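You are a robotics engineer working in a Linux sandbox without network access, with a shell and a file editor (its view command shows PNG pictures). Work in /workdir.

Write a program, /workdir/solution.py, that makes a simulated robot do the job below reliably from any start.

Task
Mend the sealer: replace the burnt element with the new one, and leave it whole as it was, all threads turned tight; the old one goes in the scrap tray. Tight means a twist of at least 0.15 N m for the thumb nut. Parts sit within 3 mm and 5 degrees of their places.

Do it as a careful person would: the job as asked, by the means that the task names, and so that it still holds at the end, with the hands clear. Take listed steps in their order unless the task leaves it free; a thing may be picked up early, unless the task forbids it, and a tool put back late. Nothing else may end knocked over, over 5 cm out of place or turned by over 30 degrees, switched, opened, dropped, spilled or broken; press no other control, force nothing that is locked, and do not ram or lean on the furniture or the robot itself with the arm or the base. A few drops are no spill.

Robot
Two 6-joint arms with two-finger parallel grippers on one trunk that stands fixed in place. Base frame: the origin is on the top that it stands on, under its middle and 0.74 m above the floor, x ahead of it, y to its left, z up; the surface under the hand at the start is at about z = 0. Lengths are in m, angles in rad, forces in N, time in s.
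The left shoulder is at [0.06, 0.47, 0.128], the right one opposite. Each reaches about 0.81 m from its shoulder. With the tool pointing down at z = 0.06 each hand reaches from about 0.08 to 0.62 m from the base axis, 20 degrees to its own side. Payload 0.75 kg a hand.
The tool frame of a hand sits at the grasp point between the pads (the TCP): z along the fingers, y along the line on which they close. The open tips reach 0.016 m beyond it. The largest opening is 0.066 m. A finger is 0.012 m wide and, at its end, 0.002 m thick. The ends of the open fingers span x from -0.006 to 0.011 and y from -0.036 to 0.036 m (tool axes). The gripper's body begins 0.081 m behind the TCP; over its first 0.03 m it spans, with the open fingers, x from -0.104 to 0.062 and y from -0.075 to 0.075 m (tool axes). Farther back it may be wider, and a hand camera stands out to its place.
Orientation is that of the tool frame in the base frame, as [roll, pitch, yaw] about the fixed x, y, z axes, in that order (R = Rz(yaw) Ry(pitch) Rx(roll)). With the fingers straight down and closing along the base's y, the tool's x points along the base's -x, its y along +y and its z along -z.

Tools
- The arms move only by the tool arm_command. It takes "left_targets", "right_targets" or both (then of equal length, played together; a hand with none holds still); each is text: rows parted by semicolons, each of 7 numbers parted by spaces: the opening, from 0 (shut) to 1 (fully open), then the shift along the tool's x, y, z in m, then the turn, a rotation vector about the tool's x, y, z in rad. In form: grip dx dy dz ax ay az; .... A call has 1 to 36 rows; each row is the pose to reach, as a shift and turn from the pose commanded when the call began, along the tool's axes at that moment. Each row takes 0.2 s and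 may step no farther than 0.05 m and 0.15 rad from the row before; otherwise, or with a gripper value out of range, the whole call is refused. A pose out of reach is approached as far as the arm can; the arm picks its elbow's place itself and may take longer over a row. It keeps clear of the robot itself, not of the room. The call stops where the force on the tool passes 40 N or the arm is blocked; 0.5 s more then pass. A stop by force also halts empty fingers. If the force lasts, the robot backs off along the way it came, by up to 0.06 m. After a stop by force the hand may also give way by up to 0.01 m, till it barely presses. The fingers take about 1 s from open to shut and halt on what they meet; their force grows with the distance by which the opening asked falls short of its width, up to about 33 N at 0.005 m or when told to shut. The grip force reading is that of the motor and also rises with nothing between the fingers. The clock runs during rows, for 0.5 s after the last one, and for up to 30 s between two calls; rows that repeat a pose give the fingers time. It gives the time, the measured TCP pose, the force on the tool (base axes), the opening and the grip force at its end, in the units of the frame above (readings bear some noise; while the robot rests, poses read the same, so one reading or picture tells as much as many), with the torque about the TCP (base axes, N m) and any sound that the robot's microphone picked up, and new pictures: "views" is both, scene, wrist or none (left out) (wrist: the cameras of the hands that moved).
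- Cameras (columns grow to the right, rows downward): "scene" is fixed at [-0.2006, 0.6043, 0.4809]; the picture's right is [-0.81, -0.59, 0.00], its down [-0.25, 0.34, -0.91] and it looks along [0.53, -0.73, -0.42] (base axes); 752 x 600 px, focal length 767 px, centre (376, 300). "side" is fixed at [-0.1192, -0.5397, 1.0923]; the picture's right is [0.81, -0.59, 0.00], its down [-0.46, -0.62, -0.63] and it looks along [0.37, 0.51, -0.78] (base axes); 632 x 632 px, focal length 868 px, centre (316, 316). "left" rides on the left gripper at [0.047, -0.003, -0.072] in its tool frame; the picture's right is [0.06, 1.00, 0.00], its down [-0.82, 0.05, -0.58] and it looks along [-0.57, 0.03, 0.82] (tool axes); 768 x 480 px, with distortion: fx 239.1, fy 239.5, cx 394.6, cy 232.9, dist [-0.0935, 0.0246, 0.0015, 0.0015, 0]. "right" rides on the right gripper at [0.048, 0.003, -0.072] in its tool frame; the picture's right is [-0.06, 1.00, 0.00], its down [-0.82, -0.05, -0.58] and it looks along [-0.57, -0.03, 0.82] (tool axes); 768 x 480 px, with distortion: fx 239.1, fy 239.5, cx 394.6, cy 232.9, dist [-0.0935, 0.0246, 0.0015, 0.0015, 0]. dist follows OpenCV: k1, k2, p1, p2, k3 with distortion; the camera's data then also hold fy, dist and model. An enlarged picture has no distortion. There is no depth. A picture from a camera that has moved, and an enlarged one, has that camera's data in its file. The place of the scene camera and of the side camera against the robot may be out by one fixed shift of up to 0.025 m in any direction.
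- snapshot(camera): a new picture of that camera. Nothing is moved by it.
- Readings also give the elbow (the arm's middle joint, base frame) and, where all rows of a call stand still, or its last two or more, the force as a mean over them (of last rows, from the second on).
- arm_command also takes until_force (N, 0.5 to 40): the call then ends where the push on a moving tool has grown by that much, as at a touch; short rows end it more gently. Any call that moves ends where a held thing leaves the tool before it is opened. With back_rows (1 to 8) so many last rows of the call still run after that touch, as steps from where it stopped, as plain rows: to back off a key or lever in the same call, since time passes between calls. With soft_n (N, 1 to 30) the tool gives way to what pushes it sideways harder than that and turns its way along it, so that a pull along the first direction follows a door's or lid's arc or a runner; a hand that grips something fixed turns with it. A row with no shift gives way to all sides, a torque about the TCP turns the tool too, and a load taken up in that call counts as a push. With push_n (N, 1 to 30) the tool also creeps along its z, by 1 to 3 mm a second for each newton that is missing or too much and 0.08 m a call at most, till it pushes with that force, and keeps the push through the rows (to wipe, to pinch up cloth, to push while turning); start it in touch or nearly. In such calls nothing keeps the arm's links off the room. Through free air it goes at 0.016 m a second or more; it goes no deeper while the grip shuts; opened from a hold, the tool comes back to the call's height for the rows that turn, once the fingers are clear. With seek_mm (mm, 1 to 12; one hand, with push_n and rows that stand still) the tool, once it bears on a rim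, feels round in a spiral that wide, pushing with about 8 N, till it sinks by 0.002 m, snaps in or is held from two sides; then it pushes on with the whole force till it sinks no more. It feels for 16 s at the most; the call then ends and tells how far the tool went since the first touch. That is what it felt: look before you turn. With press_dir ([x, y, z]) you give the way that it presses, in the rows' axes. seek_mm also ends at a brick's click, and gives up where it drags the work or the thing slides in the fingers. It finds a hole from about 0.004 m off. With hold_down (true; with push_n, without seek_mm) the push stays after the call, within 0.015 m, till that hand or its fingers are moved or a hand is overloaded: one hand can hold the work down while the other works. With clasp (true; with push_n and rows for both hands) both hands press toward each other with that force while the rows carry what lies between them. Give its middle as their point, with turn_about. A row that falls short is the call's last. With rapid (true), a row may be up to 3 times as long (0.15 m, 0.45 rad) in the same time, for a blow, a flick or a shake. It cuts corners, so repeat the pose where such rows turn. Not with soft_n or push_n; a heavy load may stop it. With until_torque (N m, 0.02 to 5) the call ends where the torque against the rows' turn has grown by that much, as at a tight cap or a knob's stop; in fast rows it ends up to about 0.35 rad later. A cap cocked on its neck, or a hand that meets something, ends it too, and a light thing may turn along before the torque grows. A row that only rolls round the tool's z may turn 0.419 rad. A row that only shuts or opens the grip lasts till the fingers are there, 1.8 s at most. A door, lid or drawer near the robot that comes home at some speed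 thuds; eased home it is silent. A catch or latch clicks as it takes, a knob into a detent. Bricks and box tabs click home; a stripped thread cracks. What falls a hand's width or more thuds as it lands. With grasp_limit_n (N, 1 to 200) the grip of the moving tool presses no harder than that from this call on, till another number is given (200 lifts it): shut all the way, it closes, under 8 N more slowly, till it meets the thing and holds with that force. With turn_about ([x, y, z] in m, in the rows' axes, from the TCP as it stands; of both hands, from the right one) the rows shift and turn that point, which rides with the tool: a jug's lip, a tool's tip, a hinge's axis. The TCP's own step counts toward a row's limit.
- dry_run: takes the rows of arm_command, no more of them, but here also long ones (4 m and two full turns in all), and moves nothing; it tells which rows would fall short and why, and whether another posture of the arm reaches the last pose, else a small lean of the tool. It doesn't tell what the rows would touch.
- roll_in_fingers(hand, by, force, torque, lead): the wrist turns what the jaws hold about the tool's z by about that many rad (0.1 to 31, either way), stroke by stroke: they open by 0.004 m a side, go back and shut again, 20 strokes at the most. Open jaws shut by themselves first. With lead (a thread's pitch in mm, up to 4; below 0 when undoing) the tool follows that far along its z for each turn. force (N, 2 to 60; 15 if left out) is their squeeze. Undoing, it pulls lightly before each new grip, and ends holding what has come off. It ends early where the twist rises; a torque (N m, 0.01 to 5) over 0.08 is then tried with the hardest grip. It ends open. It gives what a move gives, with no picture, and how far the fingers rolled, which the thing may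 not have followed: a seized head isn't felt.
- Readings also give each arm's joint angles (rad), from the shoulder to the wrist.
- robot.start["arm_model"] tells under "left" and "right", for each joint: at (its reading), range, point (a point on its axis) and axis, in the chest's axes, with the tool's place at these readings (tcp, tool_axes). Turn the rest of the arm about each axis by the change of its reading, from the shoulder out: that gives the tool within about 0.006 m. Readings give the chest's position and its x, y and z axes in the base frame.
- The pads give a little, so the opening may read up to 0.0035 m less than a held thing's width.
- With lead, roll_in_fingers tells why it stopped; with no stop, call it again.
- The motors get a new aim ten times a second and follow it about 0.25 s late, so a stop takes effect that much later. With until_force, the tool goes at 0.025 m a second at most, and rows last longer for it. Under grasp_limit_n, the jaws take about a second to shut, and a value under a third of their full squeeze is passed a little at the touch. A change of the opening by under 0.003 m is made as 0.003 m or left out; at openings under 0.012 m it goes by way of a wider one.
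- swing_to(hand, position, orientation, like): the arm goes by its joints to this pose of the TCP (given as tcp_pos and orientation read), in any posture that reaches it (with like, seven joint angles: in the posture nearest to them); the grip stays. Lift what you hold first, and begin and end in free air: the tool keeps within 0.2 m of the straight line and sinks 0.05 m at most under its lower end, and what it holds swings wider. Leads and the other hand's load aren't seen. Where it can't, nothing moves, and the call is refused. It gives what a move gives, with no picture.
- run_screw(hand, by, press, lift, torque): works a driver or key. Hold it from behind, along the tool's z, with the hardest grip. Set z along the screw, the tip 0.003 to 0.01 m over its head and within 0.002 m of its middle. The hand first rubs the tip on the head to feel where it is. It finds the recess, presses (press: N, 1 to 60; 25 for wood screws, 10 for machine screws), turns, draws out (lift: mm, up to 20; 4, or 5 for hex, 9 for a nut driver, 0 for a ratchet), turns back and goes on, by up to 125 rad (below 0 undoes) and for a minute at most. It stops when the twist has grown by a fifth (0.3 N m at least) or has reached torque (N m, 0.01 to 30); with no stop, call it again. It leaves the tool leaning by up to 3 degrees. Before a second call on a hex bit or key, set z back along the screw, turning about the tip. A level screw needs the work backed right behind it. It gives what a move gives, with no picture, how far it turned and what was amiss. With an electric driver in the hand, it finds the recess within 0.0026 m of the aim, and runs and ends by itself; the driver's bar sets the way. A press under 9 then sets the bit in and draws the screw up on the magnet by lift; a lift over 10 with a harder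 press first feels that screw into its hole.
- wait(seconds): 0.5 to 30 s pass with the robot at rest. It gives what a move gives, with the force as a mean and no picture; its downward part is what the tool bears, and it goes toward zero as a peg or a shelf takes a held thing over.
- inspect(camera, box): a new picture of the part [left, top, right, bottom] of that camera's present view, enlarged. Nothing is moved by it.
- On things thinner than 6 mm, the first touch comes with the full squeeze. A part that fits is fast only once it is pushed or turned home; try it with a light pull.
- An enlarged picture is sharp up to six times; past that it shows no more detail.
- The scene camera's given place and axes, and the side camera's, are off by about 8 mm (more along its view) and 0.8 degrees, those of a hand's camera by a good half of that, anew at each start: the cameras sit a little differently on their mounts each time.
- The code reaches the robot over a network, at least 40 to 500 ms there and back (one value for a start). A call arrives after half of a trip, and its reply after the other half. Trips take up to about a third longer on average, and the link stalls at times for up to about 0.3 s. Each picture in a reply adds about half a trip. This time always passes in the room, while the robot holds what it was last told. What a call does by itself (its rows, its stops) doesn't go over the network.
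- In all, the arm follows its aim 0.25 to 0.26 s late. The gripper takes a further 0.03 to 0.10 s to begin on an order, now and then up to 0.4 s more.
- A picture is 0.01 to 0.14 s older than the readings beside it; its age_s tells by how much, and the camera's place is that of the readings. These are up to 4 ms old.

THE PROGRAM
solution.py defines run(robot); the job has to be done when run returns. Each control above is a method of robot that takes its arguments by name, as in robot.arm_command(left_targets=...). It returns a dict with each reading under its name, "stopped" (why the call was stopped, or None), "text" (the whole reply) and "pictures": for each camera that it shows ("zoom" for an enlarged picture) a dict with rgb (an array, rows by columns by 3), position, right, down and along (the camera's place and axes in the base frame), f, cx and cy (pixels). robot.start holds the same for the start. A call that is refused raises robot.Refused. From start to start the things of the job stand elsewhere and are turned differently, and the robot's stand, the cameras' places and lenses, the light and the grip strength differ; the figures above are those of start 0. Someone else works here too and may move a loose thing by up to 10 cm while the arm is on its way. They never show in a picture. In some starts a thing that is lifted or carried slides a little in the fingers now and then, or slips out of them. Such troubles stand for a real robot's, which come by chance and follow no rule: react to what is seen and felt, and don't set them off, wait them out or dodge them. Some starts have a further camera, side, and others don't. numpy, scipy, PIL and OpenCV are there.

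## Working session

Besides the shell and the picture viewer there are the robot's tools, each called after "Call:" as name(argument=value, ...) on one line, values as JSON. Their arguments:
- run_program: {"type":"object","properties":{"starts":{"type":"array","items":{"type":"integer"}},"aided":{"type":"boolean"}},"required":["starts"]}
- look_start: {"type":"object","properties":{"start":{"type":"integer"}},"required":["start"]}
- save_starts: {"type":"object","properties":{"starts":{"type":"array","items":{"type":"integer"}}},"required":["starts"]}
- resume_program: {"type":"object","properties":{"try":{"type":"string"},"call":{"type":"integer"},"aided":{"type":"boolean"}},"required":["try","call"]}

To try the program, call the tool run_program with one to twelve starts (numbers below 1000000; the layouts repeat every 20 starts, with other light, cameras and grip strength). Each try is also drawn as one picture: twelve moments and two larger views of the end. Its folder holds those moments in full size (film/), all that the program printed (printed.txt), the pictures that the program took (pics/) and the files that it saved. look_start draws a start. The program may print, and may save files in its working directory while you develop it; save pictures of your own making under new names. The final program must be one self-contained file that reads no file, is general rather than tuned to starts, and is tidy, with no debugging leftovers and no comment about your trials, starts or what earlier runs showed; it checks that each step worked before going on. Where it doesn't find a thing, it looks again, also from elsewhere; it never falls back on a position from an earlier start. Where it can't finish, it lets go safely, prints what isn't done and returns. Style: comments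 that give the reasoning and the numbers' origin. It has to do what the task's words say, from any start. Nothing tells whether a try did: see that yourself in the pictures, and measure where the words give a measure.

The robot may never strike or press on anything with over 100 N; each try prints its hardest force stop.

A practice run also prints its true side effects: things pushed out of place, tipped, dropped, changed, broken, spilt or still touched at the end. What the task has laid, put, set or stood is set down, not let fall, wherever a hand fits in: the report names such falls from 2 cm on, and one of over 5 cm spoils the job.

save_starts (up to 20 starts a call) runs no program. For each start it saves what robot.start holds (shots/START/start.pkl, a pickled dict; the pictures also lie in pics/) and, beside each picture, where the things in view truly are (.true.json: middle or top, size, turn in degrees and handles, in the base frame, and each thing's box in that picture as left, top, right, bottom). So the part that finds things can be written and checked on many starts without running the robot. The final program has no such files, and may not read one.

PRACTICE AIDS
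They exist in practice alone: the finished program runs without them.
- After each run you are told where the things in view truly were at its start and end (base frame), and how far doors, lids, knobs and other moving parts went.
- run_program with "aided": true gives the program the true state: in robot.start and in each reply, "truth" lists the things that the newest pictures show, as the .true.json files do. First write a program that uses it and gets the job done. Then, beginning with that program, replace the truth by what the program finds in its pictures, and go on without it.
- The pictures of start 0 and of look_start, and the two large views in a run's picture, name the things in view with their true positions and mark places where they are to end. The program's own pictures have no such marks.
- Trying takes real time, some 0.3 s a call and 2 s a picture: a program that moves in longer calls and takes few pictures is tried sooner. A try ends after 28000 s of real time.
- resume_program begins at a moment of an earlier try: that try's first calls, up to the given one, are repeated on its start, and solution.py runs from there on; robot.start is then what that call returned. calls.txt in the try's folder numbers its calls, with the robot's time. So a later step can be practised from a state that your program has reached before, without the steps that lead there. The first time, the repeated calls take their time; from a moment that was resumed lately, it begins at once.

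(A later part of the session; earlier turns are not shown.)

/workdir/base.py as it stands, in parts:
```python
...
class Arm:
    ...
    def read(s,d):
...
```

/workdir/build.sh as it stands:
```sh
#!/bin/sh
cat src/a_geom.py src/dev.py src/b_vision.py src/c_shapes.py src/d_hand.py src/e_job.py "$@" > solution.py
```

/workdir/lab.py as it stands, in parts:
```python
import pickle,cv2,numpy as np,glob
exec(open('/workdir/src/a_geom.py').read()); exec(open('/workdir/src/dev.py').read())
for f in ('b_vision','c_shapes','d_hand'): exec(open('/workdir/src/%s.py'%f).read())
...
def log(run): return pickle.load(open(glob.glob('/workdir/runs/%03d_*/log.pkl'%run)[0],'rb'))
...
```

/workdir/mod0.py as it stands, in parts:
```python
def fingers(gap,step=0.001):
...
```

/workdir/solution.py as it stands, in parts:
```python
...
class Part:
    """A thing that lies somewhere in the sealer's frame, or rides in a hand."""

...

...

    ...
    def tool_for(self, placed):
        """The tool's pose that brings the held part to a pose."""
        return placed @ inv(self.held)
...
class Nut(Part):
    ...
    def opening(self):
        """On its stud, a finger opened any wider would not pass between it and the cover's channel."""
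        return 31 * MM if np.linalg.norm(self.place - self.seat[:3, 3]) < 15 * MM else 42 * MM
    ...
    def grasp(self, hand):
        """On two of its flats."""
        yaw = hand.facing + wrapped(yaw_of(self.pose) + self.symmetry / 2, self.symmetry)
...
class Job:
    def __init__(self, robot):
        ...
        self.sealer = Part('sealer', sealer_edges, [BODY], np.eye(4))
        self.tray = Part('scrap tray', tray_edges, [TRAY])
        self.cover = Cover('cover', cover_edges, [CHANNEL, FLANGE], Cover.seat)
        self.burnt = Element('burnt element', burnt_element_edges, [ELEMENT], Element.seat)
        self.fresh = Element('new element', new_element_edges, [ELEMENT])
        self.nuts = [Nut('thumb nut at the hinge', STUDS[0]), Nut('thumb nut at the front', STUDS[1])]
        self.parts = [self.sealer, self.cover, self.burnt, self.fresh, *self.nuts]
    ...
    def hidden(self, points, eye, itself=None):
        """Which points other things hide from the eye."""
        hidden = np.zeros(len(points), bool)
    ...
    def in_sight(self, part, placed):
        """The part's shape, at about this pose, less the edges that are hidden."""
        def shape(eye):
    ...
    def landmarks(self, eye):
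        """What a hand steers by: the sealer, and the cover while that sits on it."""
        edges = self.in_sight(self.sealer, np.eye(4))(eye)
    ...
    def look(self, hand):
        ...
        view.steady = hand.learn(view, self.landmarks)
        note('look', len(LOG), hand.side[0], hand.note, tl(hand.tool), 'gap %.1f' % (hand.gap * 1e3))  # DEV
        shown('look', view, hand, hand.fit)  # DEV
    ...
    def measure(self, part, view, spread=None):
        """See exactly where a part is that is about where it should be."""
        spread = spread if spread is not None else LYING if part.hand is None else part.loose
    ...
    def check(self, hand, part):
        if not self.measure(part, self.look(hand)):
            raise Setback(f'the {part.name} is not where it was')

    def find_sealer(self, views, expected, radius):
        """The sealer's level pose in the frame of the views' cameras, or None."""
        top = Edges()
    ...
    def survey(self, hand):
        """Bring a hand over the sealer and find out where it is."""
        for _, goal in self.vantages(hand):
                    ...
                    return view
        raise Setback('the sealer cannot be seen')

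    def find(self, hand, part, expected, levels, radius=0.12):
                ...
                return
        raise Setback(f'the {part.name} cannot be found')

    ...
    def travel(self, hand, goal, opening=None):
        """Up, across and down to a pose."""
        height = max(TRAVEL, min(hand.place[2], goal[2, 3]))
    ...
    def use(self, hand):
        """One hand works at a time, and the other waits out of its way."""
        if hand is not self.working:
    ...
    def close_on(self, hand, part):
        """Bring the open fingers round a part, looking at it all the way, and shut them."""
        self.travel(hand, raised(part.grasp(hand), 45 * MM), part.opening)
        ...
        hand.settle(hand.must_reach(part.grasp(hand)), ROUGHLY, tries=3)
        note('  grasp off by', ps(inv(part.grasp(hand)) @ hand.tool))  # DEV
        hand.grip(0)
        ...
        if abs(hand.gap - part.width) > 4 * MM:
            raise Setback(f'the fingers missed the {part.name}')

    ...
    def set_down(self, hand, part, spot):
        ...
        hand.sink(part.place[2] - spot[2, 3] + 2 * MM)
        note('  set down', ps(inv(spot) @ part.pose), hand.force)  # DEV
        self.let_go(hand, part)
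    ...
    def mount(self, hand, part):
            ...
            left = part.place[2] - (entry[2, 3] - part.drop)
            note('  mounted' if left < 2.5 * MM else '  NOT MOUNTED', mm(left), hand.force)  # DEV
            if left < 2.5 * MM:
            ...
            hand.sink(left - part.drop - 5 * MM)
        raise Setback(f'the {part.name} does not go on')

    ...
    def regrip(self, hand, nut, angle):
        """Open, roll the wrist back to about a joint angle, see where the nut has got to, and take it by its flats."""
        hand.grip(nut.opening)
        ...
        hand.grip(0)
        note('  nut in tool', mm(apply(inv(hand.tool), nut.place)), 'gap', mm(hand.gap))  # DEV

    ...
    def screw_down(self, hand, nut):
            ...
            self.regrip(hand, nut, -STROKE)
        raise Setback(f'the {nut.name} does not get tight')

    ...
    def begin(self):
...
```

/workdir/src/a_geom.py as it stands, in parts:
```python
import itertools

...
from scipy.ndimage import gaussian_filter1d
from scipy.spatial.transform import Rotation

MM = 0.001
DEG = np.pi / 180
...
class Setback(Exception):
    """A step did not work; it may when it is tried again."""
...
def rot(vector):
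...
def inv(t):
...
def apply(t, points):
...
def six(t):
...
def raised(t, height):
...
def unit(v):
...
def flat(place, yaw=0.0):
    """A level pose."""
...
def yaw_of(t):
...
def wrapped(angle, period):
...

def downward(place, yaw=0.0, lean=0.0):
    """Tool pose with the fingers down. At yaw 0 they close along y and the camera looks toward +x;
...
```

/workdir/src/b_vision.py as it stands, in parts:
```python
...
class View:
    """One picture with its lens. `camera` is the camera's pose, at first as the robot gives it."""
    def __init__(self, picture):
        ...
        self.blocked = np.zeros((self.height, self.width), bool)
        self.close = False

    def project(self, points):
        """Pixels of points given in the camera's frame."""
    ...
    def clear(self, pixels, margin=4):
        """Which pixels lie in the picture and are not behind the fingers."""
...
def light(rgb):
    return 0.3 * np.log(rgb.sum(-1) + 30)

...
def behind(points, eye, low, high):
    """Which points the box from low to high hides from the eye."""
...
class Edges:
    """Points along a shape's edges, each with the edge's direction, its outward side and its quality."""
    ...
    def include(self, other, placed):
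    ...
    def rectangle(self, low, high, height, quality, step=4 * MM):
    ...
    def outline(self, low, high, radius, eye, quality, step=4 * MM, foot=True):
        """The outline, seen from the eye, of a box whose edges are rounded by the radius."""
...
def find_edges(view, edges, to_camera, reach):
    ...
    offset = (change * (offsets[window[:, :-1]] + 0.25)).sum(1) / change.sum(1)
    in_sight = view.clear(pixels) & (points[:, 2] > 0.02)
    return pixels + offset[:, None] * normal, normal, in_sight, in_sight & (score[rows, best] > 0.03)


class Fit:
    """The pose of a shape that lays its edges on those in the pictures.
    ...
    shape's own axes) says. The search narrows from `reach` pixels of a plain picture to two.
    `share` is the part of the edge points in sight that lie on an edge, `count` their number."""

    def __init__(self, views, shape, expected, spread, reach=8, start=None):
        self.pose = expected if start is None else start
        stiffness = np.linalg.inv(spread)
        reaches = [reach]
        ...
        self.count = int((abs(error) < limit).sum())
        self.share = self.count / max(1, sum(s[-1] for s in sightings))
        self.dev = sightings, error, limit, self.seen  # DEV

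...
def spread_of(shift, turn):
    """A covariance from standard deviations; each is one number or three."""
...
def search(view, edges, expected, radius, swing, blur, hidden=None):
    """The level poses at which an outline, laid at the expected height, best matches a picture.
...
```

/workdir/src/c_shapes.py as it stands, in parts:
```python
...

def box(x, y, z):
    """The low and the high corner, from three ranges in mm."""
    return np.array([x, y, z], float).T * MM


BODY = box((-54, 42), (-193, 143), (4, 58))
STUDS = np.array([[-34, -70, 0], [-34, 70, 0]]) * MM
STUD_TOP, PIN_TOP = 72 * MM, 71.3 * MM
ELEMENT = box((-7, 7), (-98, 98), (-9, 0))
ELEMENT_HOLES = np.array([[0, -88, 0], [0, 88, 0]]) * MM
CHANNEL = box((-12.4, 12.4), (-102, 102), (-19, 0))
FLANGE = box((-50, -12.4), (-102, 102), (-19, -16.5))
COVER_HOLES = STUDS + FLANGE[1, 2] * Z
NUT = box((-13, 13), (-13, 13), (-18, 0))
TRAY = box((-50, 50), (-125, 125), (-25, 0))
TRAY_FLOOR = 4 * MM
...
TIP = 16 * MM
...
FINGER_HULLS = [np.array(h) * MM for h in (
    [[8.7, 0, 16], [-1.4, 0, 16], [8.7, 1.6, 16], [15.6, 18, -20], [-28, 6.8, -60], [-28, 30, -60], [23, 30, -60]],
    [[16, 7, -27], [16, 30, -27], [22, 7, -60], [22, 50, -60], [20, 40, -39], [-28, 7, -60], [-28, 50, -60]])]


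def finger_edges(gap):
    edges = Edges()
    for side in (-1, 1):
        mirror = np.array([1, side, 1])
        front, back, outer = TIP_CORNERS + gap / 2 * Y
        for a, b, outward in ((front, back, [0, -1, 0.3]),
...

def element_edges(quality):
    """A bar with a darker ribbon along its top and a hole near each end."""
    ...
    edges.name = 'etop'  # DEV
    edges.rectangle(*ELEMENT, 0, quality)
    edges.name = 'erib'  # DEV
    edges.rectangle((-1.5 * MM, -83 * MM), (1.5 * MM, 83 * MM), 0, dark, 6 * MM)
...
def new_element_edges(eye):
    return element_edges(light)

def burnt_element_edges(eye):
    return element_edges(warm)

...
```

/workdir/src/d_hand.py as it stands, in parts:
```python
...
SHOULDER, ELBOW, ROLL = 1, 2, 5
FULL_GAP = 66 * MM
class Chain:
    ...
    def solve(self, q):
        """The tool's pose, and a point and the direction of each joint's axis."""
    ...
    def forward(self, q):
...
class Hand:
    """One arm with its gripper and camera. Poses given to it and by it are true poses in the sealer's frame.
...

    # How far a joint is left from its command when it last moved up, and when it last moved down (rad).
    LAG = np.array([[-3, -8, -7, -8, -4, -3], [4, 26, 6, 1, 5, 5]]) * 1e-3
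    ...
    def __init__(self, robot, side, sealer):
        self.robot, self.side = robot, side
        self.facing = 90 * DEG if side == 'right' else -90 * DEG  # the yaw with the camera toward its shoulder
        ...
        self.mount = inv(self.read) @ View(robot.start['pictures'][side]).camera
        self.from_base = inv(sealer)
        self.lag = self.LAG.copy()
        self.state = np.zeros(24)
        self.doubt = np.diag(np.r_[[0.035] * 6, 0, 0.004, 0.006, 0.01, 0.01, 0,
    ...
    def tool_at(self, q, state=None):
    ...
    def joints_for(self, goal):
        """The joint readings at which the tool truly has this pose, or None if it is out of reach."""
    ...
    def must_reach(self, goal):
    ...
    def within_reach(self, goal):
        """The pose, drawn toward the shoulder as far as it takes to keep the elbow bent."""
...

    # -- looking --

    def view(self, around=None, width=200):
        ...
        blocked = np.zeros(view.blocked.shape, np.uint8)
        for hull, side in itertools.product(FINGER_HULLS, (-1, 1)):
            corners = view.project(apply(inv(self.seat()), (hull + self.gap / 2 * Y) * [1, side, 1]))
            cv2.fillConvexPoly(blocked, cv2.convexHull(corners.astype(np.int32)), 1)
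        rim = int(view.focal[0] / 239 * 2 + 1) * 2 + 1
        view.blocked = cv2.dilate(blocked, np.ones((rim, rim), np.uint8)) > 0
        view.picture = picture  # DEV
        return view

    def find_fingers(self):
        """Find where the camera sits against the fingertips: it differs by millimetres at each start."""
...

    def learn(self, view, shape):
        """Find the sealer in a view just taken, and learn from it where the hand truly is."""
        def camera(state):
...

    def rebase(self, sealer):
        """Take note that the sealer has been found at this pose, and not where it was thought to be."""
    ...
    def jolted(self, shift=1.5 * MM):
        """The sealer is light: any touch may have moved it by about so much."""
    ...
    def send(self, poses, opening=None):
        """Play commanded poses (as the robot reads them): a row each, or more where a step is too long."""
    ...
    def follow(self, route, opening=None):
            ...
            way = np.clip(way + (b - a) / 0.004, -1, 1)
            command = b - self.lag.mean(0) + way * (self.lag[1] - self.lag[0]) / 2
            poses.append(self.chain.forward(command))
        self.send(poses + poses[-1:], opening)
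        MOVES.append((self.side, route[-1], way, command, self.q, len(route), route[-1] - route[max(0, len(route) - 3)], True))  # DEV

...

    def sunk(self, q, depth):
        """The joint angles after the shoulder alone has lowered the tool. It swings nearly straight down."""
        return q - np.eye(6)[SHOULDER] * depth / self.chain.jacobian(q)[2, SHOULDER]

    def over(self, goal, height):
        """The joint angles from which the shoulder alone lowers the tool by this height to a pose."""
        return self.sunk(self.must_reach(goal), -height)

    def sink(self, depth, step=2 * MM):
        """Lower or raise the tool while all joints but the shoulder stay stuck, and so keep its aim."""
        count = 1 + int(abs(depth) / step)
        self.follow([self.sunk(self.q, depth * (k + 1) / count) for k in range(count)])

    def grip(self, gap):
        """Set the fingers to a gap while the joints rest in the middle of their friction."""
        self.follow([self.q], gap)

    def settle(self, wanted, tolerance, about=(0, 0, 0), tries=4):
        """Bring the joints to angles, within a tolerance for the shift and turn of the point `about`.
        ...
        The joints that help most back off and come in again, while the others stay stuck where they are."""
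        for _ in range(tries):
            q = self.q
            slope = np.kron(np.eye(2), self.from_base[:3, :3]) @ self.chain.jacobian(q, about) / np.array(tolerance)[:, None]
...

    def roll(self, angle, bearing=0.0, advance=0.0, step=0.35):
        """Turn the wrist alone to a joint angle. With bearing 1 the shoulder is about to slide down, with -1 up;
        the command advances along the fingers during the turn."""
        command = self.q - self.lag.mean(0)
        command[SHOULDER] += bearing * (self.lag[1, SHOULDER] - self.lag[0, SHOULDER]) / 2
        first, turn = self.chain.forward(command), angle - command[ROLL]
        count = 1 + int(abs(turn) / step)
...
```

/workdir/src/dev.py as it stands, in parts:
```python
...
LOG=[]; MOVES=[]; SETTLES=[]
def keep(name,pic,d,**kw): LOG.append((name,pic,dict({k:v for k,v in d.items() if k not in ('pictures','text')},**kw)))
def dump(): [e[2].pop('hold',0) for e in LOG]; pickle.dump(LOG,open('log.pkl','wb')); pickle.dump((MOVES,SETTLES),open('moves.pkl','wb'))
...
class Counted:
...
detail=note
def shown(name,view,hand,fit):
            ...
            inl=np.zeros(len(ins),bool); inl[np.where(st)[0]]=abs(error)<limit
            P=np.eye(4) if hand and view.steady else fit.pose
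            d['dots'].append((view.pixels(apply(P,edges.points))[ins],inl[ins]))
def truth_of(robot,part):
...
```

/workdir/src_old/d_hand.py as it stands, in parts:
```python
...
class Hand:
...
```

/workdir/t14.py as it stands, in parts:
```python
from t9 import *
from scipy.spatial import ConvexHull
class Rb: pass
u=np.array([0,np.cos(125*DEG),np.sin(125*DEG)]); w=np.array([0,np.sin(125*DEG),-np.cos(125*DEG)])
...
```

```bash
cd /workdir && rm -rf src_017 && cp -r src src_017 && python - <<'E'
import re
def sub(path, pairs):
    s=open(path).read()
    for a,b in pairs:
        assert s.count(a)==1,(path,a,s.count(a))
        s=s.replace(a,b)
    open(path,'w').write(s)
sub('src/a_geom.py',[("from scipy.spatial.transform","from scipy.spatial import ConvexHull\nfrom scipy.spatial.transform"),
("def downward(",'''def levelled(t, height):
    return flat([t[0, 3], t[1, 3], height], yaw_of(t))


def box(x, y, z):
    """The low and the high corner, from three ranges in mm."""
    return np.array([x, y, z], float).T * MM


def corners_of(low_and_high):
    return np.array(list(itertools.product(*low_and_high.T)))


def distance(corners, points):
    """About how far the nearest of the points lies outside the convex solid with these corners."""
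    planes = ConvexHull(corners).equations
    return (points @ planes[:, :3].T + planes[:, 3]).max(1).min()


def downward(''')])
sub('src/b_vision.py',[
("        self.close = False\n","        self.close = False\n        self.white = np.percentile(self.rgb[::4, ::4].min(-1), 99.5)\n"),
("    return 0.3 * np.log(rgb.sum(-1) + 30)","    # The second term stretches the near-whites, which a bright picture squeezes together.\n    return 0.3 * np.log(rgb.sum(-1) + 30) - 0.08 * np.log(800 - rgb.sum(-1))"),
('''    in_sight = view.clear(pixels) & (points[:, 2] > 0.02)
    return pixels + offset[:, None] * normal, normal, in_sight, in_sight & (score[rows, best] > 0.03)
''','''    stepped = score[rows, best] > 0.03
    # Where the lamp's glare has burnt out both sides of an edge, the lack of a step says nothing.
    glare = rgb[:, abs(offsets) <= 1.5].min((1, 2)) > max(170, 0.9 * view.white)
    in_sight = view.clear(pixels) & (points[:, 2] > 0.02) & (stepped | ~glare)
    return pixels + offset[:, None] * normal, normal, in_sight, in_sight & stepped
'''),
('''    `share` is the part of the edge points in sight that lie on an edge, `count` their number."""

    def __init__(self, views, shape, expected, spread, reach=8, start=None):
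        self.pose = expected if start is None else start
''','''    Of the `visible` edge points, `count` lie on an edge in the end; `share` is their part."""

    def __init__(self, views, shape, expected, spread, reach=8, start=None):
        self.expected, self.prior = expected, spread
        self.pose = expected if start is None else start
'''),
("        self.share = self.count / max(1, sum(s[-1] for s in sightings))\n","        self.visible = sum(s[-1] for s in sightings)\n        self.share = self.count / max(1, self.visible)\n"),
])
sub('src/c_shapes.py',[('''def box(x, y, z):
    """The low and the high corner, from three ranges in mm."""
    return np.array([x, y, z], float).T * MM


''',''),
("STUDS = np.array","POSTS = box((-26, 26), (-187, -159), (58, 112))\nLEVER = box((-17, 17), (0, 300), (-20, 12))  # the sealer's arm with its pad, along y from the hinge\nLEVER_OPEN = pose([0, -173 * MM, 98 * MM], rot(125 * DEG * X))\nSTUDS = np.array"),
('''    [[16, 7, -27], [16, 30, -27], [22, 7, -60], [22, 50, -60], [20, 40, -39], [-28, 7, -60], [-28, 50, -60]])]
''','''    [[16, 7, -27], [16, 30, -27], [22, 7, -60], [22, 50, -60], [20, 40, -39], [-28, 7, -60], [-28, 50, -60]])]
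# The gripper's body and its camera, in the tool's frame.
GRIPPER = [box((-104, 62), (-75, 75), (-125, -81)), box((35, 100), (-25, 25), (-135, -60))]
# The arm's links are 104 mm wide at the elbow; 6 mm a side are added for the error of the readings.
# x runs from a link's joint to the next, y along the joint's axis.
UPPER_ARM = np.array([[x, y, z] for y in (-56, 56) for x, z in ((-25, -25), (-25, 25), (295, -25), (335, -25), (315, 85))]) * MM
FOREARM = np.array([[x, side * y, z] for side in (-1, 1) for z in (-24, 24) for x, y in ((-24, 58), (70, 58), (200, 28))]) * MM
'''),
('''def element_edges(quality):''','''def element_edges(eye, quality):'''),
("    edges.rectangle(*ELEMENT, 0, quality)\n","    edges.outline(*ELEMENT, 0.1 * MM, eye, quality)\n"),
("element_edges(light)","element_edges(eye, light)"),("element_edges(warm)","element_edges(eye, warm)"),
])
s=open('src/d_hand.py').read()
def between(s,a,b,new):
    i=s.index(a); j=s.index(b,i); return s[:i]+new+s[j:]
s=between(s,"    # How far a joint is left from its command","        self.robot, self.side = robot, side",'''    # A joint comes to rest off its command by a bias, less its friction on the side from which it came, give or
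    # take the scatter (rad; measured in free moves). The bias changes with the posture, and is learnt as it goes.
    BIAS = np.array([2, 9, 1, -6, 2, 4]) * 1e-3
    FRICTION = np.array([3, 19, 7, 2.5, 3, 2.5]) * 1e-3
    SCATTER = np.array([1.6, 2.5, 2.8, 1.8, 2.2, 2]) * 1e-3
    # The shortest step that breaks a joint loose for sure.
    RUN_UP = np.array([7, 5, 6, 12, 12, 12]) * 1e-3

    def __init__(self, robot, side):
''')
s=s.replace('''        self.from_base = inv(sealer)
        self.lag = self.LAG.copy()
''','''        self.from_base = np.eye(4)
        self.bias = self.BIAS.copy()
        self.idle_twists = []  # what the wrist's own friction reads as, rolling clockwise
''')
s=s.replace('''    # -- looking --
''','''    def solids(self, q, gap):
        """The corners of the convex parts of the arm, the gripper and its fingers at these joint angles."""
        _, points, axes = self.chain.solve(q)
        tool, to_sealer = self.tool_at(q), self.tool_at(q) @ inv(self.chain.forward(q))
        solids = [apply(tool, corners_of(part)) for part in GRIPPER] + [apply(tool, hull) for hull in finger_hulls(gap)]
        for link, joint, following in ((UPPER_ARM, 1, 2), (FOREARM, 2, 4)):
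            along = unit(points[following] - points[joint])
            solids.append(apply(to_sealer @ pose(points[joint], np.c_[along, axes[joint], np.cross(along, axes[joint])]), link))
        return solids

    # -- looking --
''')
s=s.replace('''        for hull, side in itertools.product(FINGER_HULLS, (-1, 1)):
            corners = view.project(apply(inv(self.seat()), (hull + self.gap / 2 * Y) * [1, side, 1]))
''','''        for hull in finger_hulls(self.gap):
            corners = view.project(apply(inv(self.seat()), hull))
''')
s=s.replace('''        view.picture = picture  # DEV
''','''        # What the filter's state leaves out grows with the way that the arm has come since its last look.
        drift = 0.0007 + 0.004 * min(1, np.linalg.norm(self.q - self.seen_at))
        self.doubt[:6, :6] += np.diag(np.array([0.5, 0.5, 0.7, 1, 1, 1]) * drift) ** 2
        self.seen_at = self.q
        view.picture = picture  # DEV
''')
s=between(s,"    def learn(self, view, shape):","    def rebase(",'''    def camera(self, state):
        return self.tool_at(self.q, state) @ self.seat(state)

    def slope(self, placed):
        """How a thing at this pose would seem to shift and turn for an error in each part of the state."""
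        seen = inv(placed) @ self.camera(self.state)
        return np.stack([six(seen @ inv(self.camera(self.state + 1e-5 * e)) @ placed) / 1e-5 for e in np.eye(24)], 1)

    def doubt_about(self, placed):
        slope = self.slope(placed)
        return slope @ self.doubt @ slope.T

    def learn(self, view, fit):
        """Learn where the hand truly is from a fit in the view just taken, whose spread included the hand's doubt.
        Gives the fitted pose as the corrected hand sees it."""
        gain = self.doubt @ self.slope(fit.expected).T @ np.linalg.inv(fit.prior)
        self.state = self.state + gain @ six(inv(fit.expected) @ fit.pose)
        self.doubt = self.doubt - gain @ (fit.prior - fit.spread) @ gain.T
        seen, view.camera = inv(view.camera) @ fit.pose, self.camera(self.state)
        return view.camera @ seen

''')
s=s.replace("            command = b - self.lag.mean(0) + way * (self.lag[1] - self.lag[0]) / 2\n","            command = b - self.bias + way * self.FRICTION\n")
s=s.replace("        MOVES.append(","        watch(self, route)  # DEV\n        MOVES.append(")
s=between(s,"    def sunk(self, q, depth):","    def grip(",'''    def sunk(self, q, depth):
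        """The joint angles after the tool has sunk. At the sealer's height the shoulder alone swings it nearly
        straight down, while the other joints stay stuck and so keep its aim. Lower down it takes all of them."""
        jacobian = self.chain.jacobian(q)
        swing = jacobian[:3, SHOULDER]
        if np.linalg.norm(swing[:2]) < 0.2 * abs(swing[2]) or q[ELBOW] < 0.8:
            return q - np.eye(6)[SHOULDER] * depth / swing[2]
        return q - np.linalg.solve(jacobian, np.eye(6)[2]) * depth

    def over(self, goal, height):
        """The joint angles from which the tool sinks by this height to a pose."""
        return self.sunk(self.must_reach(goal), -height)

    def sink(self, depth, step=2 * MM):
        count = 1 + int(abs(depth) / step)
        self.follow([self.sunk(self.q, depth * (k + 1) / count) for k in range(count)])

''')
s=between(s,"        for _ in range(tries):\n            q = self.q","    def roll(",'''        for attempt in range(tries + 1):
            q = self.q
            slope = np.kron(np.eye(2), self.from_base[:3, :3]) @ self.chain.jacobian(q, about) / np.array(tolerance)[:, None]
            error = slope @ (wanted - q)
            if np.linalg.norm(error) < 1 or attempt == tries:
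                return
            options = []
            for moving in itertools.product((False, True), repeat=6):
                if any(moving):
                    moving, change = np.array(moving), np.zeros(6)
                    change[moving] = np.linalg.lstsq(slope[:, moving], error, rcond=None)[0]
                    cost = np.sum((error - slope @ change) ** 2) + np.sum((slope * self.SCATTER * moving) ** 2)
                    options.append((cost, moving, change))
            _, moving, change = min(options, key=lambda option: option[0])
            # A short step is made by going past the mark and coming back; the shoulder does so from above.
            short = abs(change) < self.RUN_UP
            way = np.where((change < 0) ^ short, -1, 1)
            way[SHOULDER] = 1 if short[SHOULDER] else way[SHOULDER]
            way, mark = way * moving, q + change - self.bias
            away = np.where(short, mark - way * (self.RUN_UP + self.FRICTION), q - self.bias + way * self.FRICTION)
            there = mark + way * self.FRICTION
            self.send([self.chain.forward(command) for command in (away, away, there - way * 0.003, there, there)])
            self.bias += 0.4 * moving * np.clip(self.q - q - change, -0.008, 0.008)
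            SETTLES.append((self.side, q, change, way, short, there, self.q, self.bias.copy()))  # DEV
            detail('  settle %.1f' % np.linalg.norm(error), mm(change), 'miss', mm(self.q - q - change), '-> %.1f' % np.linalg.norm(slope @ (wanted - self.q)))  # DEV

''')
s=s.replace('''        command = self.q - self.lag.mean(0)
        command[SHOULDER] += bearing * (self.lag[1, SHOULDER] - self.lag[0, SHOULDER]) / 2
''','''        command = self.q - self.bias
        command[SHOULDER] += bearing * self.FRICTION[SHOULDER]
''')
s+='''        if self.opening > 0 and turn > 1:
            self.idle_twists.append(self.twist)
'''
open('src/d_hand.py','w').write(s)
sub('src/c_shapes.py',[("def finger_edges(gap):","def finger_hulls(gap):\n    return [(hull + gap / 2 * Y) * [1, side, 1] for hull in FINGER_HULLS for side in (-1, 1)]\n\n\ndef finger_edges(gap):")])
E
cat > src/e_job.py <<'E'

# ---------------------------------------------------------------------------------------------
# The things
# ---------------------------------------------------------------------------------------------

class Part:
    """A thing that lies somewhere in the sealer's frame, or rides in a hand."""

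    symmetry, swing, blur = np.pi, 90 * DEG, 2.5 * MM  # the last two say how it is searched for
    end, lean = 1, 0.0

    def __init__(self, name, shape, boxes, placed, levels=(), seen=True):
        """`levels` are the heights that its top may have when it lies loose."""
        self.name, self.shape, self.boxes, self.levels = name, shape, boxes, levels
        self.hand, self.held, self.lying = None, None, placed
        self.level = placed[2, 3]  # the height of its top where what it lies on fixes that, else None
        self.seen, self.seated = seen, False

    @property
    def pose(self):
        return self.lying if self.hand is None else self.hand.tool @ self.held

    @pose.setter
    def pose(self, placed):
        if self.hand is None:
            self.lying = placed
        else:
            self.held = inv(self.hand.tool) @ placed

    @property
    def place(self):
        return self.pose[:3, 3]

    def hold(self):
        """The tool's pose on the part. The fingers close across it, off its middle and toward one `end`,
        so that the camera looks down the hole there."""
        return downward([0, -self.end * self.offset, TIP - self.bite], self.end * 90 * DEG)

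    def grasp(self, hand):
        """The tool's pose for taking it. A leaning tool rolls the part square to its pads as they shut."""
        middle = pose(self.boxes[0][0, 2] / 2 * Z)
        return self.pose @ middle @ pose(axes=rot(-self.lean * Y)) @ inv(middle) @ self.hold()

    def taken_by(self, hand):
        self.hand, self.held, self.seated = hand, inv(self.hold()), False

    def left_at(self, level):
        self.lying, self.hand, self.level, self.lean = self.pose, None, level, 0.0

    def tool_for(self, placed):
        """The tool's pose that brings the held part to a pose."""
        return placed @ inv(self.held)

    def guesses(self, placed):
        """Where a fit should begin. Long edges say nothing of a slide along them, or a rocking in the fingers."""
        pivot = pose(-self.end * self.offset * Y)
        rocked = [pivot @ pose(axes=rot(angle * DEG * X)) @ inv(pivot) for angle in (-3.5, 3.5) if self.hand]
        return [placed @ change for change in [pose(slide * MM * Y) for slide in (0, -4, 4, -9, 9)] + rocked]

    def error(self):
        """How far its holes are from their places at the worst, sideways and upward."""
        apart = apply(self.pose, self.holes) - apply(self.seat, self.holes)
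        return np.linalg.norm(apart[:, :2], axis=1).max(), apart[:, 2].max()


# Of each kind of part: `bite` is how far the fingertips reach below its top. It meets its pins or studs at `entry`
# above its seat, and then goes down by `drop`. `tolerance` is for its shift and turn on the way there, and is less
# than half of the play. `loose` is how far it may sit from its usual place in the fingers.

class Tray(Part):
    blur, offset = 5 * MM, 0.0


class Element(Part):
    width, opening, bite, offset = 14 * MM, 30 * MM, 6 * MM, 40 * MM
    seat, holes = flat([0, 0, 73 * MM]), ELEMENT_HOLES
    entry = drop = PIN_TOP - 64 * MM
    aside = flat([24 * MM, 0, 67 * MM])
    loose = spread_of([0.7 * MM, 5 * MM, 3 * MM], np.array([4, 0.7, 0.8]) * DEG)
    tolerance = [0.7 * MM, 0.7 * MM, 2 * MM, 1.2 * DEG, 2 * DEG, 0.45 * DEG]


class Cover(Part):
    symmetry, swing = 2 * np.pi, 60 * DEG
    width, opening, bite, offset = 25 * MM, 40 * MM, 9 * MM, 20 * MM
    seat, holes = flat([0, 0, 77 * MM]), COVER_HOLES
    entry = drop = STUD_TOP - 58 * MM
    aside = flat([-0.11, 0, 19 * MM])
    loose = spread_of([0.7 * MM, 5 * MM, 3 * MM], np.array([4, 2, 0.8]) * DEG)
    tolerance = [0.8 * MM, 0.8 * MM, 2 * MM, 1.2 * DEG, 1.5 * DEG, 0.6 * DEG]


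class Nut(Part):
    symmetry, swing = np.pi / 6, 0.0
    width, bite = 25 * MM, 8 * MM
    holes = np.zeros((1, 3))
    entry, drop = STUD_TOP - 61 * MM, 4.5 * MM  # the thread begins 4.5 mm below the stud's tip
    loose = spread_of([3 * MM, 0.7 * MM, 2 * MM], np.array([1.5, 1.5, 8]) * DEG)
    tolerance = [0.55 * MM, 0.55 * MM, 2 * MM, 1.5 * DEG, 1.5 * DEG, 20 * DEG]

    def __init__(self, name, stud, aside):
        self.seat, self.aside = flat(stud + 79 * MM * Z), flat([*aside, 18 * MM])
        super().__init__(name, nut_edges, [NUT * [0.95, 0.95, 1]], self.seat, np.array([18, 77, 95]) * MM)
        self.level = None

    @property
    def opening(self):
        """On its stud, a finger opened any wider would not pass between it and the cover's channel."""
        return 31 * MM if np.linalg.norm(self.place - self.seat[:3, 3]) < 15 * MM else 42 * MM

    def hold(self):
        """On two of its flats."""
        return downward([0, 0, TIP - self.bite], self.symmetry / 2)

    def grasp(self, hand):
        yaw = hand.facing + wrapped(yaw_of(self.pose) + self.symmetry / 2, self.symmetry)
        return downward(self.place + (TIP - self.bite) * Z, yaw)

    def tool_for(self, placed):
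        turn = self.hand.facing + np.pi - yaw_of(placed @ inv(self.held))
        return placed @ flat([0, 0, 0], turn) @ inv(self.held)

    def guesses(self, placed):
        return [placed @ flat([0, 0, 0], turn * DEG) for turn in (0, 10, -10)]


# ---------------------------------------------------------------------------------------------
# The job
# ---------------------------------------------------------------------------------------------

# How far a part may be from where it was last seen: lying on a known level, and as a nut on its thread.
LYING = spread_of([5 * MM, 5 * MM, 0.7 * MM], np.array([0.3, 0.3, 5]) * DEG)
ON_THREAD = spread_of([1.5 * MM, 1.5 * MM, 2 * MM], np.array([0.5, 0.5, 12]) * DEG)
ROUGHLY = [1.2 * MM, 1.2 * MM, 1.8 * MM, 2 * DEG, 2 * DEG, 2 * DEG]  # tolerance of a grasp
TRAVEL = 135 * MM  # height of the grasp point at which fingers and load clear the nuts by 2 cm
STROKE = 2.75      # the wrist rolls from -3.05 to 3.05 rad; the rest is kept for finding the nut's flats
TIGHT = 0.25       # N m: the 0.15 asked for, and three times the scatter of the reading


class Job:
    def __init__(self, robot):
        self.robot = robot
        self.left, self.right, self.working = Hand(robot, 'left'), Hand(robot, 'right'), None
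        self.sealer = Part('sealer', sealer_edges, [BODY], np.eye(4))
        self.hinge = [Part('posts', None, [POSTS], np.eye(4)), Part('lever', None, [LEVER], LEVER_OPEN)]
        self.cover = Cover('cover', cover_edges, [CHANNEL, FLANGE], Cover.seat, np.array([19, 77]) * MM)
        self.nuts = [Nut('thumb nut at the hinge', STUDS[0], (-0.118, -0.14)),
                     Nut('thumb nut at the front', STUDS[1], (-0.168, -0.14))]
        self.burnt = Element('burnt element', burnt_element_edges, [ELEMENT], Element.seat, np.array([13, 70]) * MM)
        # Until they have been seen, these two poses only say on which side of the sealer the search begins.
        self.fresh = Element('new element', new_element_edges, [ELEMENT], flat([0.13, 0, 0]), np.array([25, 9, 70]) * MM, False)
        self.tray = Tray('scrap tray', tray_edges, [TRAY], flat([0, 0.24, 0], 90 * DEG), [25 * MM], False)
        self.loose = [self.cover, self.burnt, self.fresh, self.tray, *self.nuts]
        for part in (self.cover, self.burnt, *self.nuts):
            part.seated = True

    # -- seeing --

    def hidden(self, points, eye, itself=None):
        """Which points other things hide from the eye."""
        hidden = np.zeros(len(points), bool)
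        for part in [self.sealer] + self.hinge + self.loose:
            if part is not itself and part.seen:
                to_part = inv(part.pose)
                for low, high in part.boxes:
                    hidden |= behind(apply(to_part, points), apply(to_part, eye), low - MM * (X + Y), high + MM * (X + Y))
        return hidden

    def in_sight(self, part, placed):
        """The part's shape, at about this pose, less the edges that are hidden."""
        def shape(eye):
            edges = part.shape(eye)
            return edges.keep(~self.hidden(apply(placed, edges.points), apply(placed, eye), part))
        return shape

    def landmarks(self, eye):
        """What a hand steers by: the sealer, and the cover while that sits on it."""
        edges = self.in_sight(self.sealer, np.eye(4))(eye)
        if self.cover.seated:
            placed = self.cover.pose
            edges.include(self.in_sight(self.cover, placed)(apply(inv(placed), eye)), placed)
        return edges

    def look(self, hand, shape=None, around=None):
        """Take a picture and steer by the sealer in it. The view is `steady` if the sealer was found there."""
        def fit_sealer():
            spread = hand.doubt_about(np.eye(4))
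            reach = np.clip(3 * np.sqrt(np.trace(spread[:3, :3])) * 239 / view.camera[2, 3], 6, 30)
            return Fit([view], shape or self.landmarks, np.eye(4), spread, reach)

        view = hand.view(around)
        fit, doubt = fit_sealer(), hand.doubt.copy()
        if fit.share < 0.85 and fit.visible > 50:
            hand.jolted(8 * MM)  # perhaps the sealer has been moved
            other = fit_sealer()
            if other.share > 0.85 and other.count > 1.15 * fit.count:
                note('  SEALER MOVED %.2f %d' % (fit.share, fit.count))  # DEV
                fit = other
            else:
                hand.doubt = doubt
        view.steady = fit.share > 0.6 and fit.count > 25
        old = hand.place  # DEV
        shown('look', view, hand, fit)  # DEV
        if view.steady:
            hand.learn(view, fit)
        note('look', len(LOG) - 1, hand.side[0], '%.2f %d' % (fit.share, fit.count), 'moved', mm(hand.place - old), tl(hand.tool), 'gap %.1f' % (hand.gap * 1e3), sealer_truth(self.robot))  # DEV
        return view

    def fit_part(self, hand, part, view, places, reach=8):
        """The best fit of a part from any of the poses."""
        fits = []
        for placed in places:
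            if part.hand is hand:
                expected, spread = hand.tool @ inv(part.hold()), part.loose
            else:
                expected, spread = placed, hand.doubt_about(placed) + (ON_THREAD if part.level is None else LYING)
            fits += [Fit([view], self.in_sight(part, placed), expected, spread, reach, guess) for guess in part.guesses(placed)]
        return max(fits, key=lambda fit: fit.count * fit.share)

    def candidates(self, part, view, around, radius, swing):
        eye = view.camera[:3, 3]
        return search(view, part.shape(apply(inv(around), eye)), around, radius, swing, part.blur,
                      lambda points: self.hidden(points, eye, part))

    def measure(self, hand, part, view):
        """See exactly where a part is that is about where it should be."""
        placed = part.pose if part.hand else levelled(part.pose, part.level or part.place[2])
        fit = self.fit_part(hand, part, view, [placed])
        if fit.share < 0.8:
            if part.hand:
                other = self.fit_part(hand, part, view, [placed], 20)
            else:
                other = self.fit_part(hand, part, view, self.candidates(part, view, placed, 25 * MM, part.swing / 6))
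            fit = max(fit, other, key=lambda fit: fit.count * fit.share)
        good = fit.share > 0.62 and fit.count > 25
        shown(part.name, view, None, fit)  # DEV
        old = part.pose  # DEV
        if good:
            part.pose = fit.pose if part.hand else hand.learn(view, fit)
        note('  measure' if good else '  MISS', part.name, '%.2f %d' % (fit.share, fit.count), ps(part.pose if good else fit.pose), 'moved', mm(fit.pose[:3, 3] - old[:3, 3]), 'held ' + ps(part.hold() @ part.held) if part.hand else '', truth_of(self.robot, part))  # DEV
        return good

    def check(self, hand, *parts):
        view = self.look(hand)
        for part in parts:
            if not (view.steady if part is self.sealer else self.measure(hand, part, view)):
                part.seen = part.seated or part.hand is not None or part is self.sealer
                raise Setback(f'the {part.name} is not where it was')

    def find_sealer(self, views, expected, radius):
        """The sealer's level pose in the frame of the views' cameras, or None."""
        top = Edges()
        top.rectangle(*BODY, 0, blue)
        fits = [Fit([view], self.landmarks, raised(placed, -50 * MM), spread_of([0.02, 0.02, 0.01], [0.015, 0.015, 0.1]), 16)
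                for view in views
                for placed in search(view, top, raised(expected, 50 * MM), radius, 40 * DEG, 7 * MM)]
        best = max(fits, key=lambda fit: fit.count * fit.share)
        note('sealer', '%.2f %d' % (best.share, best.count), ps(best.pose))  # DEV
        return levelled(best.pose, 0) if best.share > 0.65 and best.count > 90 else None

    def vantages(self, hand):
        """Places to look from that keep clear of the sealer's lever, each with the spot that it sees best."""
        y = -0.04 if hand is self.right else 0.1
        places = [((-0.01, y), downward([-0.02, y, 0.185])),
                  ((-0.13, y), downward([-0.125, y, 0.175])),
                  ((-0.15, y - 0.06), downward([-0.16, y - 0.06, 0.15], hand.facing)),
                  ((0.14, y), downward([0.03, y, 0.15], 0, 30 * DEG)),
                  ((0.15, y - 0.06), downward([0.08, y + 0.04, 0.15], -60 * DEG)),
                  ((0.15, y + 0.12), downward([0.04, y + 0.04, 0.15], 45 * DEG, 20 * DEG))]
        if hand is self.left:
            places += [((0, 0.22), downward([0.02, 0.22, 0.18], -90 * DEG)),
                       ((0, 0.33), downward([0.02, 0.33, 0.18], -90 * DEG))]
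        return [(np.array(spot), hand.within_reach(goal)) for spot, goal in places]

    def survey(self, hand):
        """Bring a hand over the sealer and find out where it is."""
        for _, goal in self.vantages(hand)[:4]:
            self.travel(hand, goal, FULL_GAP if hand.opening > 0 else None)
            found = self.find_sealer([hand.view()], np.eye(4), 0.14)
            if found is not None:
                hand.rebase(found)
                if self.look(hand).steady:
                    return
        raise Setback('the sealer cannot be seen')

    def find(self, hand, part):
        """Look for a part from one place after another, first from near where it should be."""
        for spot, goal in sorted(self.vantages(hand), key=lambda place: np.linalg.norm(place[0] - part.place[:2])):
            self.travel(hand, goal, FULL_GAP if hand.opening > 0 else None)
            view = self.look(hand)
            for level in part.levels:
                part.level = level
                around = flat([*spot, level], 90 * DEG if part is self.tray else 0)
                fit = self.fit_part(hand, part, view, self.candidates(part, view, around, 0.18, part.swing), 5)
                note('  find', part.name, mm(level), '%.2f %d' % (fit.share, fit.count), ps(fit.pose), truth_of(self.robot, part))  # DEV
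                shown(part.name, view, None, fit)  # DEV
                if fit.share > 0.62 and fit.count > 0.45 * len(part.shape(Z).points):
                    part.pose, part.seen = hand.learn(view, fit), True
                    return
        raise Setback(f'the {part.name} cannot be found')

    # -- handling --

    def travel(self, hand, goal, opening=None):
        """Up, across and down to a pose."""
        height = max(TRAVEL, min(hand.place[2], goal[2, 3]))
        way = [raised(t, height - t[2, 3]) for t in (hand.tool, goal) if t[2, 3] < height - 5 * MM] + [goal]
        hand.move(*[hand.within_reach(t) for t in way], opening=opening)

    def park(self, hand):
        self.travel(hand, downward([-0.14, -0.16, 0.19], 90 * DEG) if hand is self.right else downward([-0.1, 0.32, 0.22]))

    def use(self, hand):
        """One hand works at a time, and the other waits out of its way."""
        if hand is not self.working:
            self.park(self.working)
            self.working = hand
            self.survey(hand)
        return hand

    def room(self, hand, tool, gap):
        """How far the arm keeps from the sealer's long edges at a pose; little or less if it can hardly reach it."""
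        q = hand.joints_for(tool)
        if q is None:
            return -1
        edges = [apply(part.pose, np.linspace([x, low[1], z], [x, high[1], z], 40))
                 for part in [self.sealer] + self.hinge for low, high in part.boxes
                 for x in (low[0], high[0]) for z in (low[2], high[2])]
        return min([0.08 * (q[ELBOW] - 0.35)] + [distance(solid, np.concatenate(edges)) for solid in hand.solids(q, gap)])

    def choose_grasp(self, element, hands):
        """Stretched over the sealer, the right elbow comes down by the lever. The other end of the element, or a lean
        of the tool toward the robot, keeps it clear. Of the grasps with room enough, the plainest is taken."""
        def merit(option):
            hand, element.end, element.lean = option
            room = min(self.room(hand, raised(element.grasp(hand), height), element.opening) for height in (0, 45 * MM))
            awkward = abs(element.lean) / (5 * DEG) + (element.end * hand.facing < 0) + (hand is not self.working)
            return min(room, 15 * MM) - awkward * MM

        hand, element.end, element.lean = max(itertools.product(hands, (1, -1), np.arange(-5, 21, 5) * DEG), key=merit)
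        note('grasp', hand.side, element.end, dg(element.lean), mm(merit((hand, element.end, element.lean))))  # DEV
        return hand

    def let_go(self, hand, part, level):
        hand.grip(part.opening)
        part.left_at(level)
        hand.jolted()
        hand.sink(-part.bite - 8 * MM, 4 * MM)

    def close_on(self, hand, part):
        """Bring the open fingers round a part, looking at it all the way, and shut them."""
        self.travel(hand, raised(part.grasp(hand), 45 * MM), part.opening)
        self.check(hand, part)
        hover = part.bite + 9 * MM
        hand.move(hand.tool_at(hand.over(part.grasp(hand), hover)), step=10 * MM)
        self.check(hand, part)
        hand.settle(hand.over(part.grasp(hand), hover), ROUGHLY)
        hand.sink(hand.place[2] - part.grasp(hand)[2, 3], 3 * MM)
        self.check(hand, part)
        hand.settle(hand.must_reach(part.grasp(hand)), ROUGHLY, tries=3)
        note('  grasp off by', ps(inv(part.grasp(hand)) @ hand.tool))  # DEV
        hand.grip(0)
        hand.jolted()
        note('  gap', mm(hand.gap))  # DEV
        if abs(hand.gap - part.width) > 4 * MM:
            raise Setback(f'the fingers missed the {part.name}')

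    def lift(self, hand, part, height):
        part.taken_by(hand)
        hand.sink(-height)
        hand.move(raised(hand.tool, 15 * MM), step=8 * MM)
        self.check(hand, part)

    def take(self, part, *hands):
        """Have a part in one of the hands, wherever it is now."""
        if part.hand is None:
            if not part.seen:
                self.find(self.use(hands[0]), part)
            hand = self.use(self.choose_grasp(part, hands) if isinstance(part, Element) else hands[0])
            self.close_on(hand, part)
            self.lift(hand, part, part.entry + 3 * MM if part.seated else 5 * MM)
        return part.hand

    def set_down(self, hand, part, spot, *beside):
        """Lay a held part at a spot. If it goes in the tray, the spot is given in the tray's frame."""
        def goal():
            return levelled(beside[0].pose @ spot, spot[2, 3]) if beside else spot

        for height in (0.1, 0.03) if beside else (0.03,):
            self.travel(hand, raised(part.tool_for(goal()), height)) if height > 0.05 or not beside else hand.move(raised(part.tool_for(goal()), height))
            self.check(hand, part, *beside)
        hand.move(hand.tool_at(hand.over(part.tool_for(goal()), 9 * MM)), step=7 * MM)
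        hand.sink(part.place[2] - spot[2, 3] + 2 * MM)
        note('  set down', ps(inv(goal()) @ part.pose), hand.force)  # DEV
        self.let_go(hand, part, spot[2, 3])
        self.check(hand, part, *beside)

    def sight(self, hand, part):
        """From high enough to see past a held part, find the sealer afresh. A nut's tightening can shift the cover
        in its holes, so the cover counts as a landmark only once it has been measured against the bare stud."""
        hand.jolted(3 * MM)
        sealer_alone = self.in_sight(self.sealer, np.eye(4))
        view = self.look(hand, sealer_alone)
        if self.cover.seated and view.steady:
            self.look(hand, sealer_alone, part.seat[:3, 3] * (X + Y) + STUD_TOP * Z)
            view.camera = hand.camera(hand.state)
            self.measure(hand, self.cover, view)
        self.check(hand, self.sealer, part)

    def mount(self, hand, part):
        """Lower a held part over its pins or studs. If it fails twice, the aim is tried a little to each side."""
        for nudge in (0 * X, 0 * X, Y, -Y, X, -X):
            entry = pose(nudge * MM) @ raised(part.seat, part.entry)
            self.travel(hand, raised(part.tool_for(entry), 42 * MM))
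            self.sight(hand, part)
            hand.move(hand.tool_at(hand.over(part.tool_for(entry), 8 * MM)), step=8 * MM)
            for _ in range(6):
                self.check(hand, self.sealer, part)
                before = hand.q
                hand.settle(hand.over(part.tool_for(entry), 6 * MM), part.tolerance, part.held[:3, 3], 5)
                if hand.q is before:
                    break
            gap = part.place[2] - entry[2, 3]
            note('  aim', ps(inv(entry) @ hand.tool_at(hand.sunk(hand.q, gap)) @ part.held), 'hover', mm(gap))  # DEV
            hand.sink(gap + part.drop + 2 * MM, 1.5 * MM)
            hand.jolted()
            self.check(hand, part)
            left = part.error()[1] - (part.entry - part.drop)
            note('  mounted' if left < 0.55 * part.drop else '  NOT MOUNTED', mm(left), hand.force)  # DEV
            if left < min(0.55 * part.drop, 4 * MM):
                return
            hand.sink(-part.drop - 4 * MM)
        raise Setback(f'the {part.name} does not go on')

    def put_on(self, part, *hands):
        """Put the element or the cover in its place, and see that it sits there once it is let go."""
        if not part.seated:
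            hand = self.take(part, *hands)
            self.mount(hand, part)
            self.let_go(hand, part, part.seat[2, 3])
        self.check(self.working, part)
        sideways, upward = part.error()
        note('  seated', mm([sideways, upward]))  # DEV
        part.seated = sideways < 3 * MM and upward < 2.5 * MM
        if not part.seated:
            raise Setback(f'the {part.name} does not sit in its place')

    # -- turning nuts --

    def regrip(self, hand, nut, angle):
        """Open, roll the wrist back to about a joint angle, see where the nut has got to, and take it by its flats."""
        hand.grip(nut.opening)
        hand.roll(angle)
        if not self.measure(hand, nut, hand.view(nut.place, 140)):
            hand.roll(angle / 2)  # the lamp's glare may be off the nut from another side
            self.check(hand, nut)
        wanted = hand.must_reach(nut.grasp(hand))
        wanted[ROLL] = angle + wrapped(wanted[ROLL] - angle, nut.symmetry)
        hand.roll(wanted[ROLL])
        hand.settle(wanted, ROUGHLY, tries=3)
        hand.grip(0)
        note('  nut in tool', mm(apply(inv(hand.tool), nut.place)), 'gap', mm(hand.gap))  # DEV
        if abs(hand.gap - nut.width) > 4 * MM:
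            raise Setback(f'the fingers missed the {nut.name}')

    def unscrew(self, hand, nut):
        """A stroke raises the nut by 0.9 mm, until it runs off its thread 6.5 mm above its seat. When three sights
        in a row show it within two strokes of that, the last half turn can lift it."""
        heights = []
        while len(heights) < 3 or min(heights[-3:]) < 5.5 * MM:
            if len(heights) >= 13:
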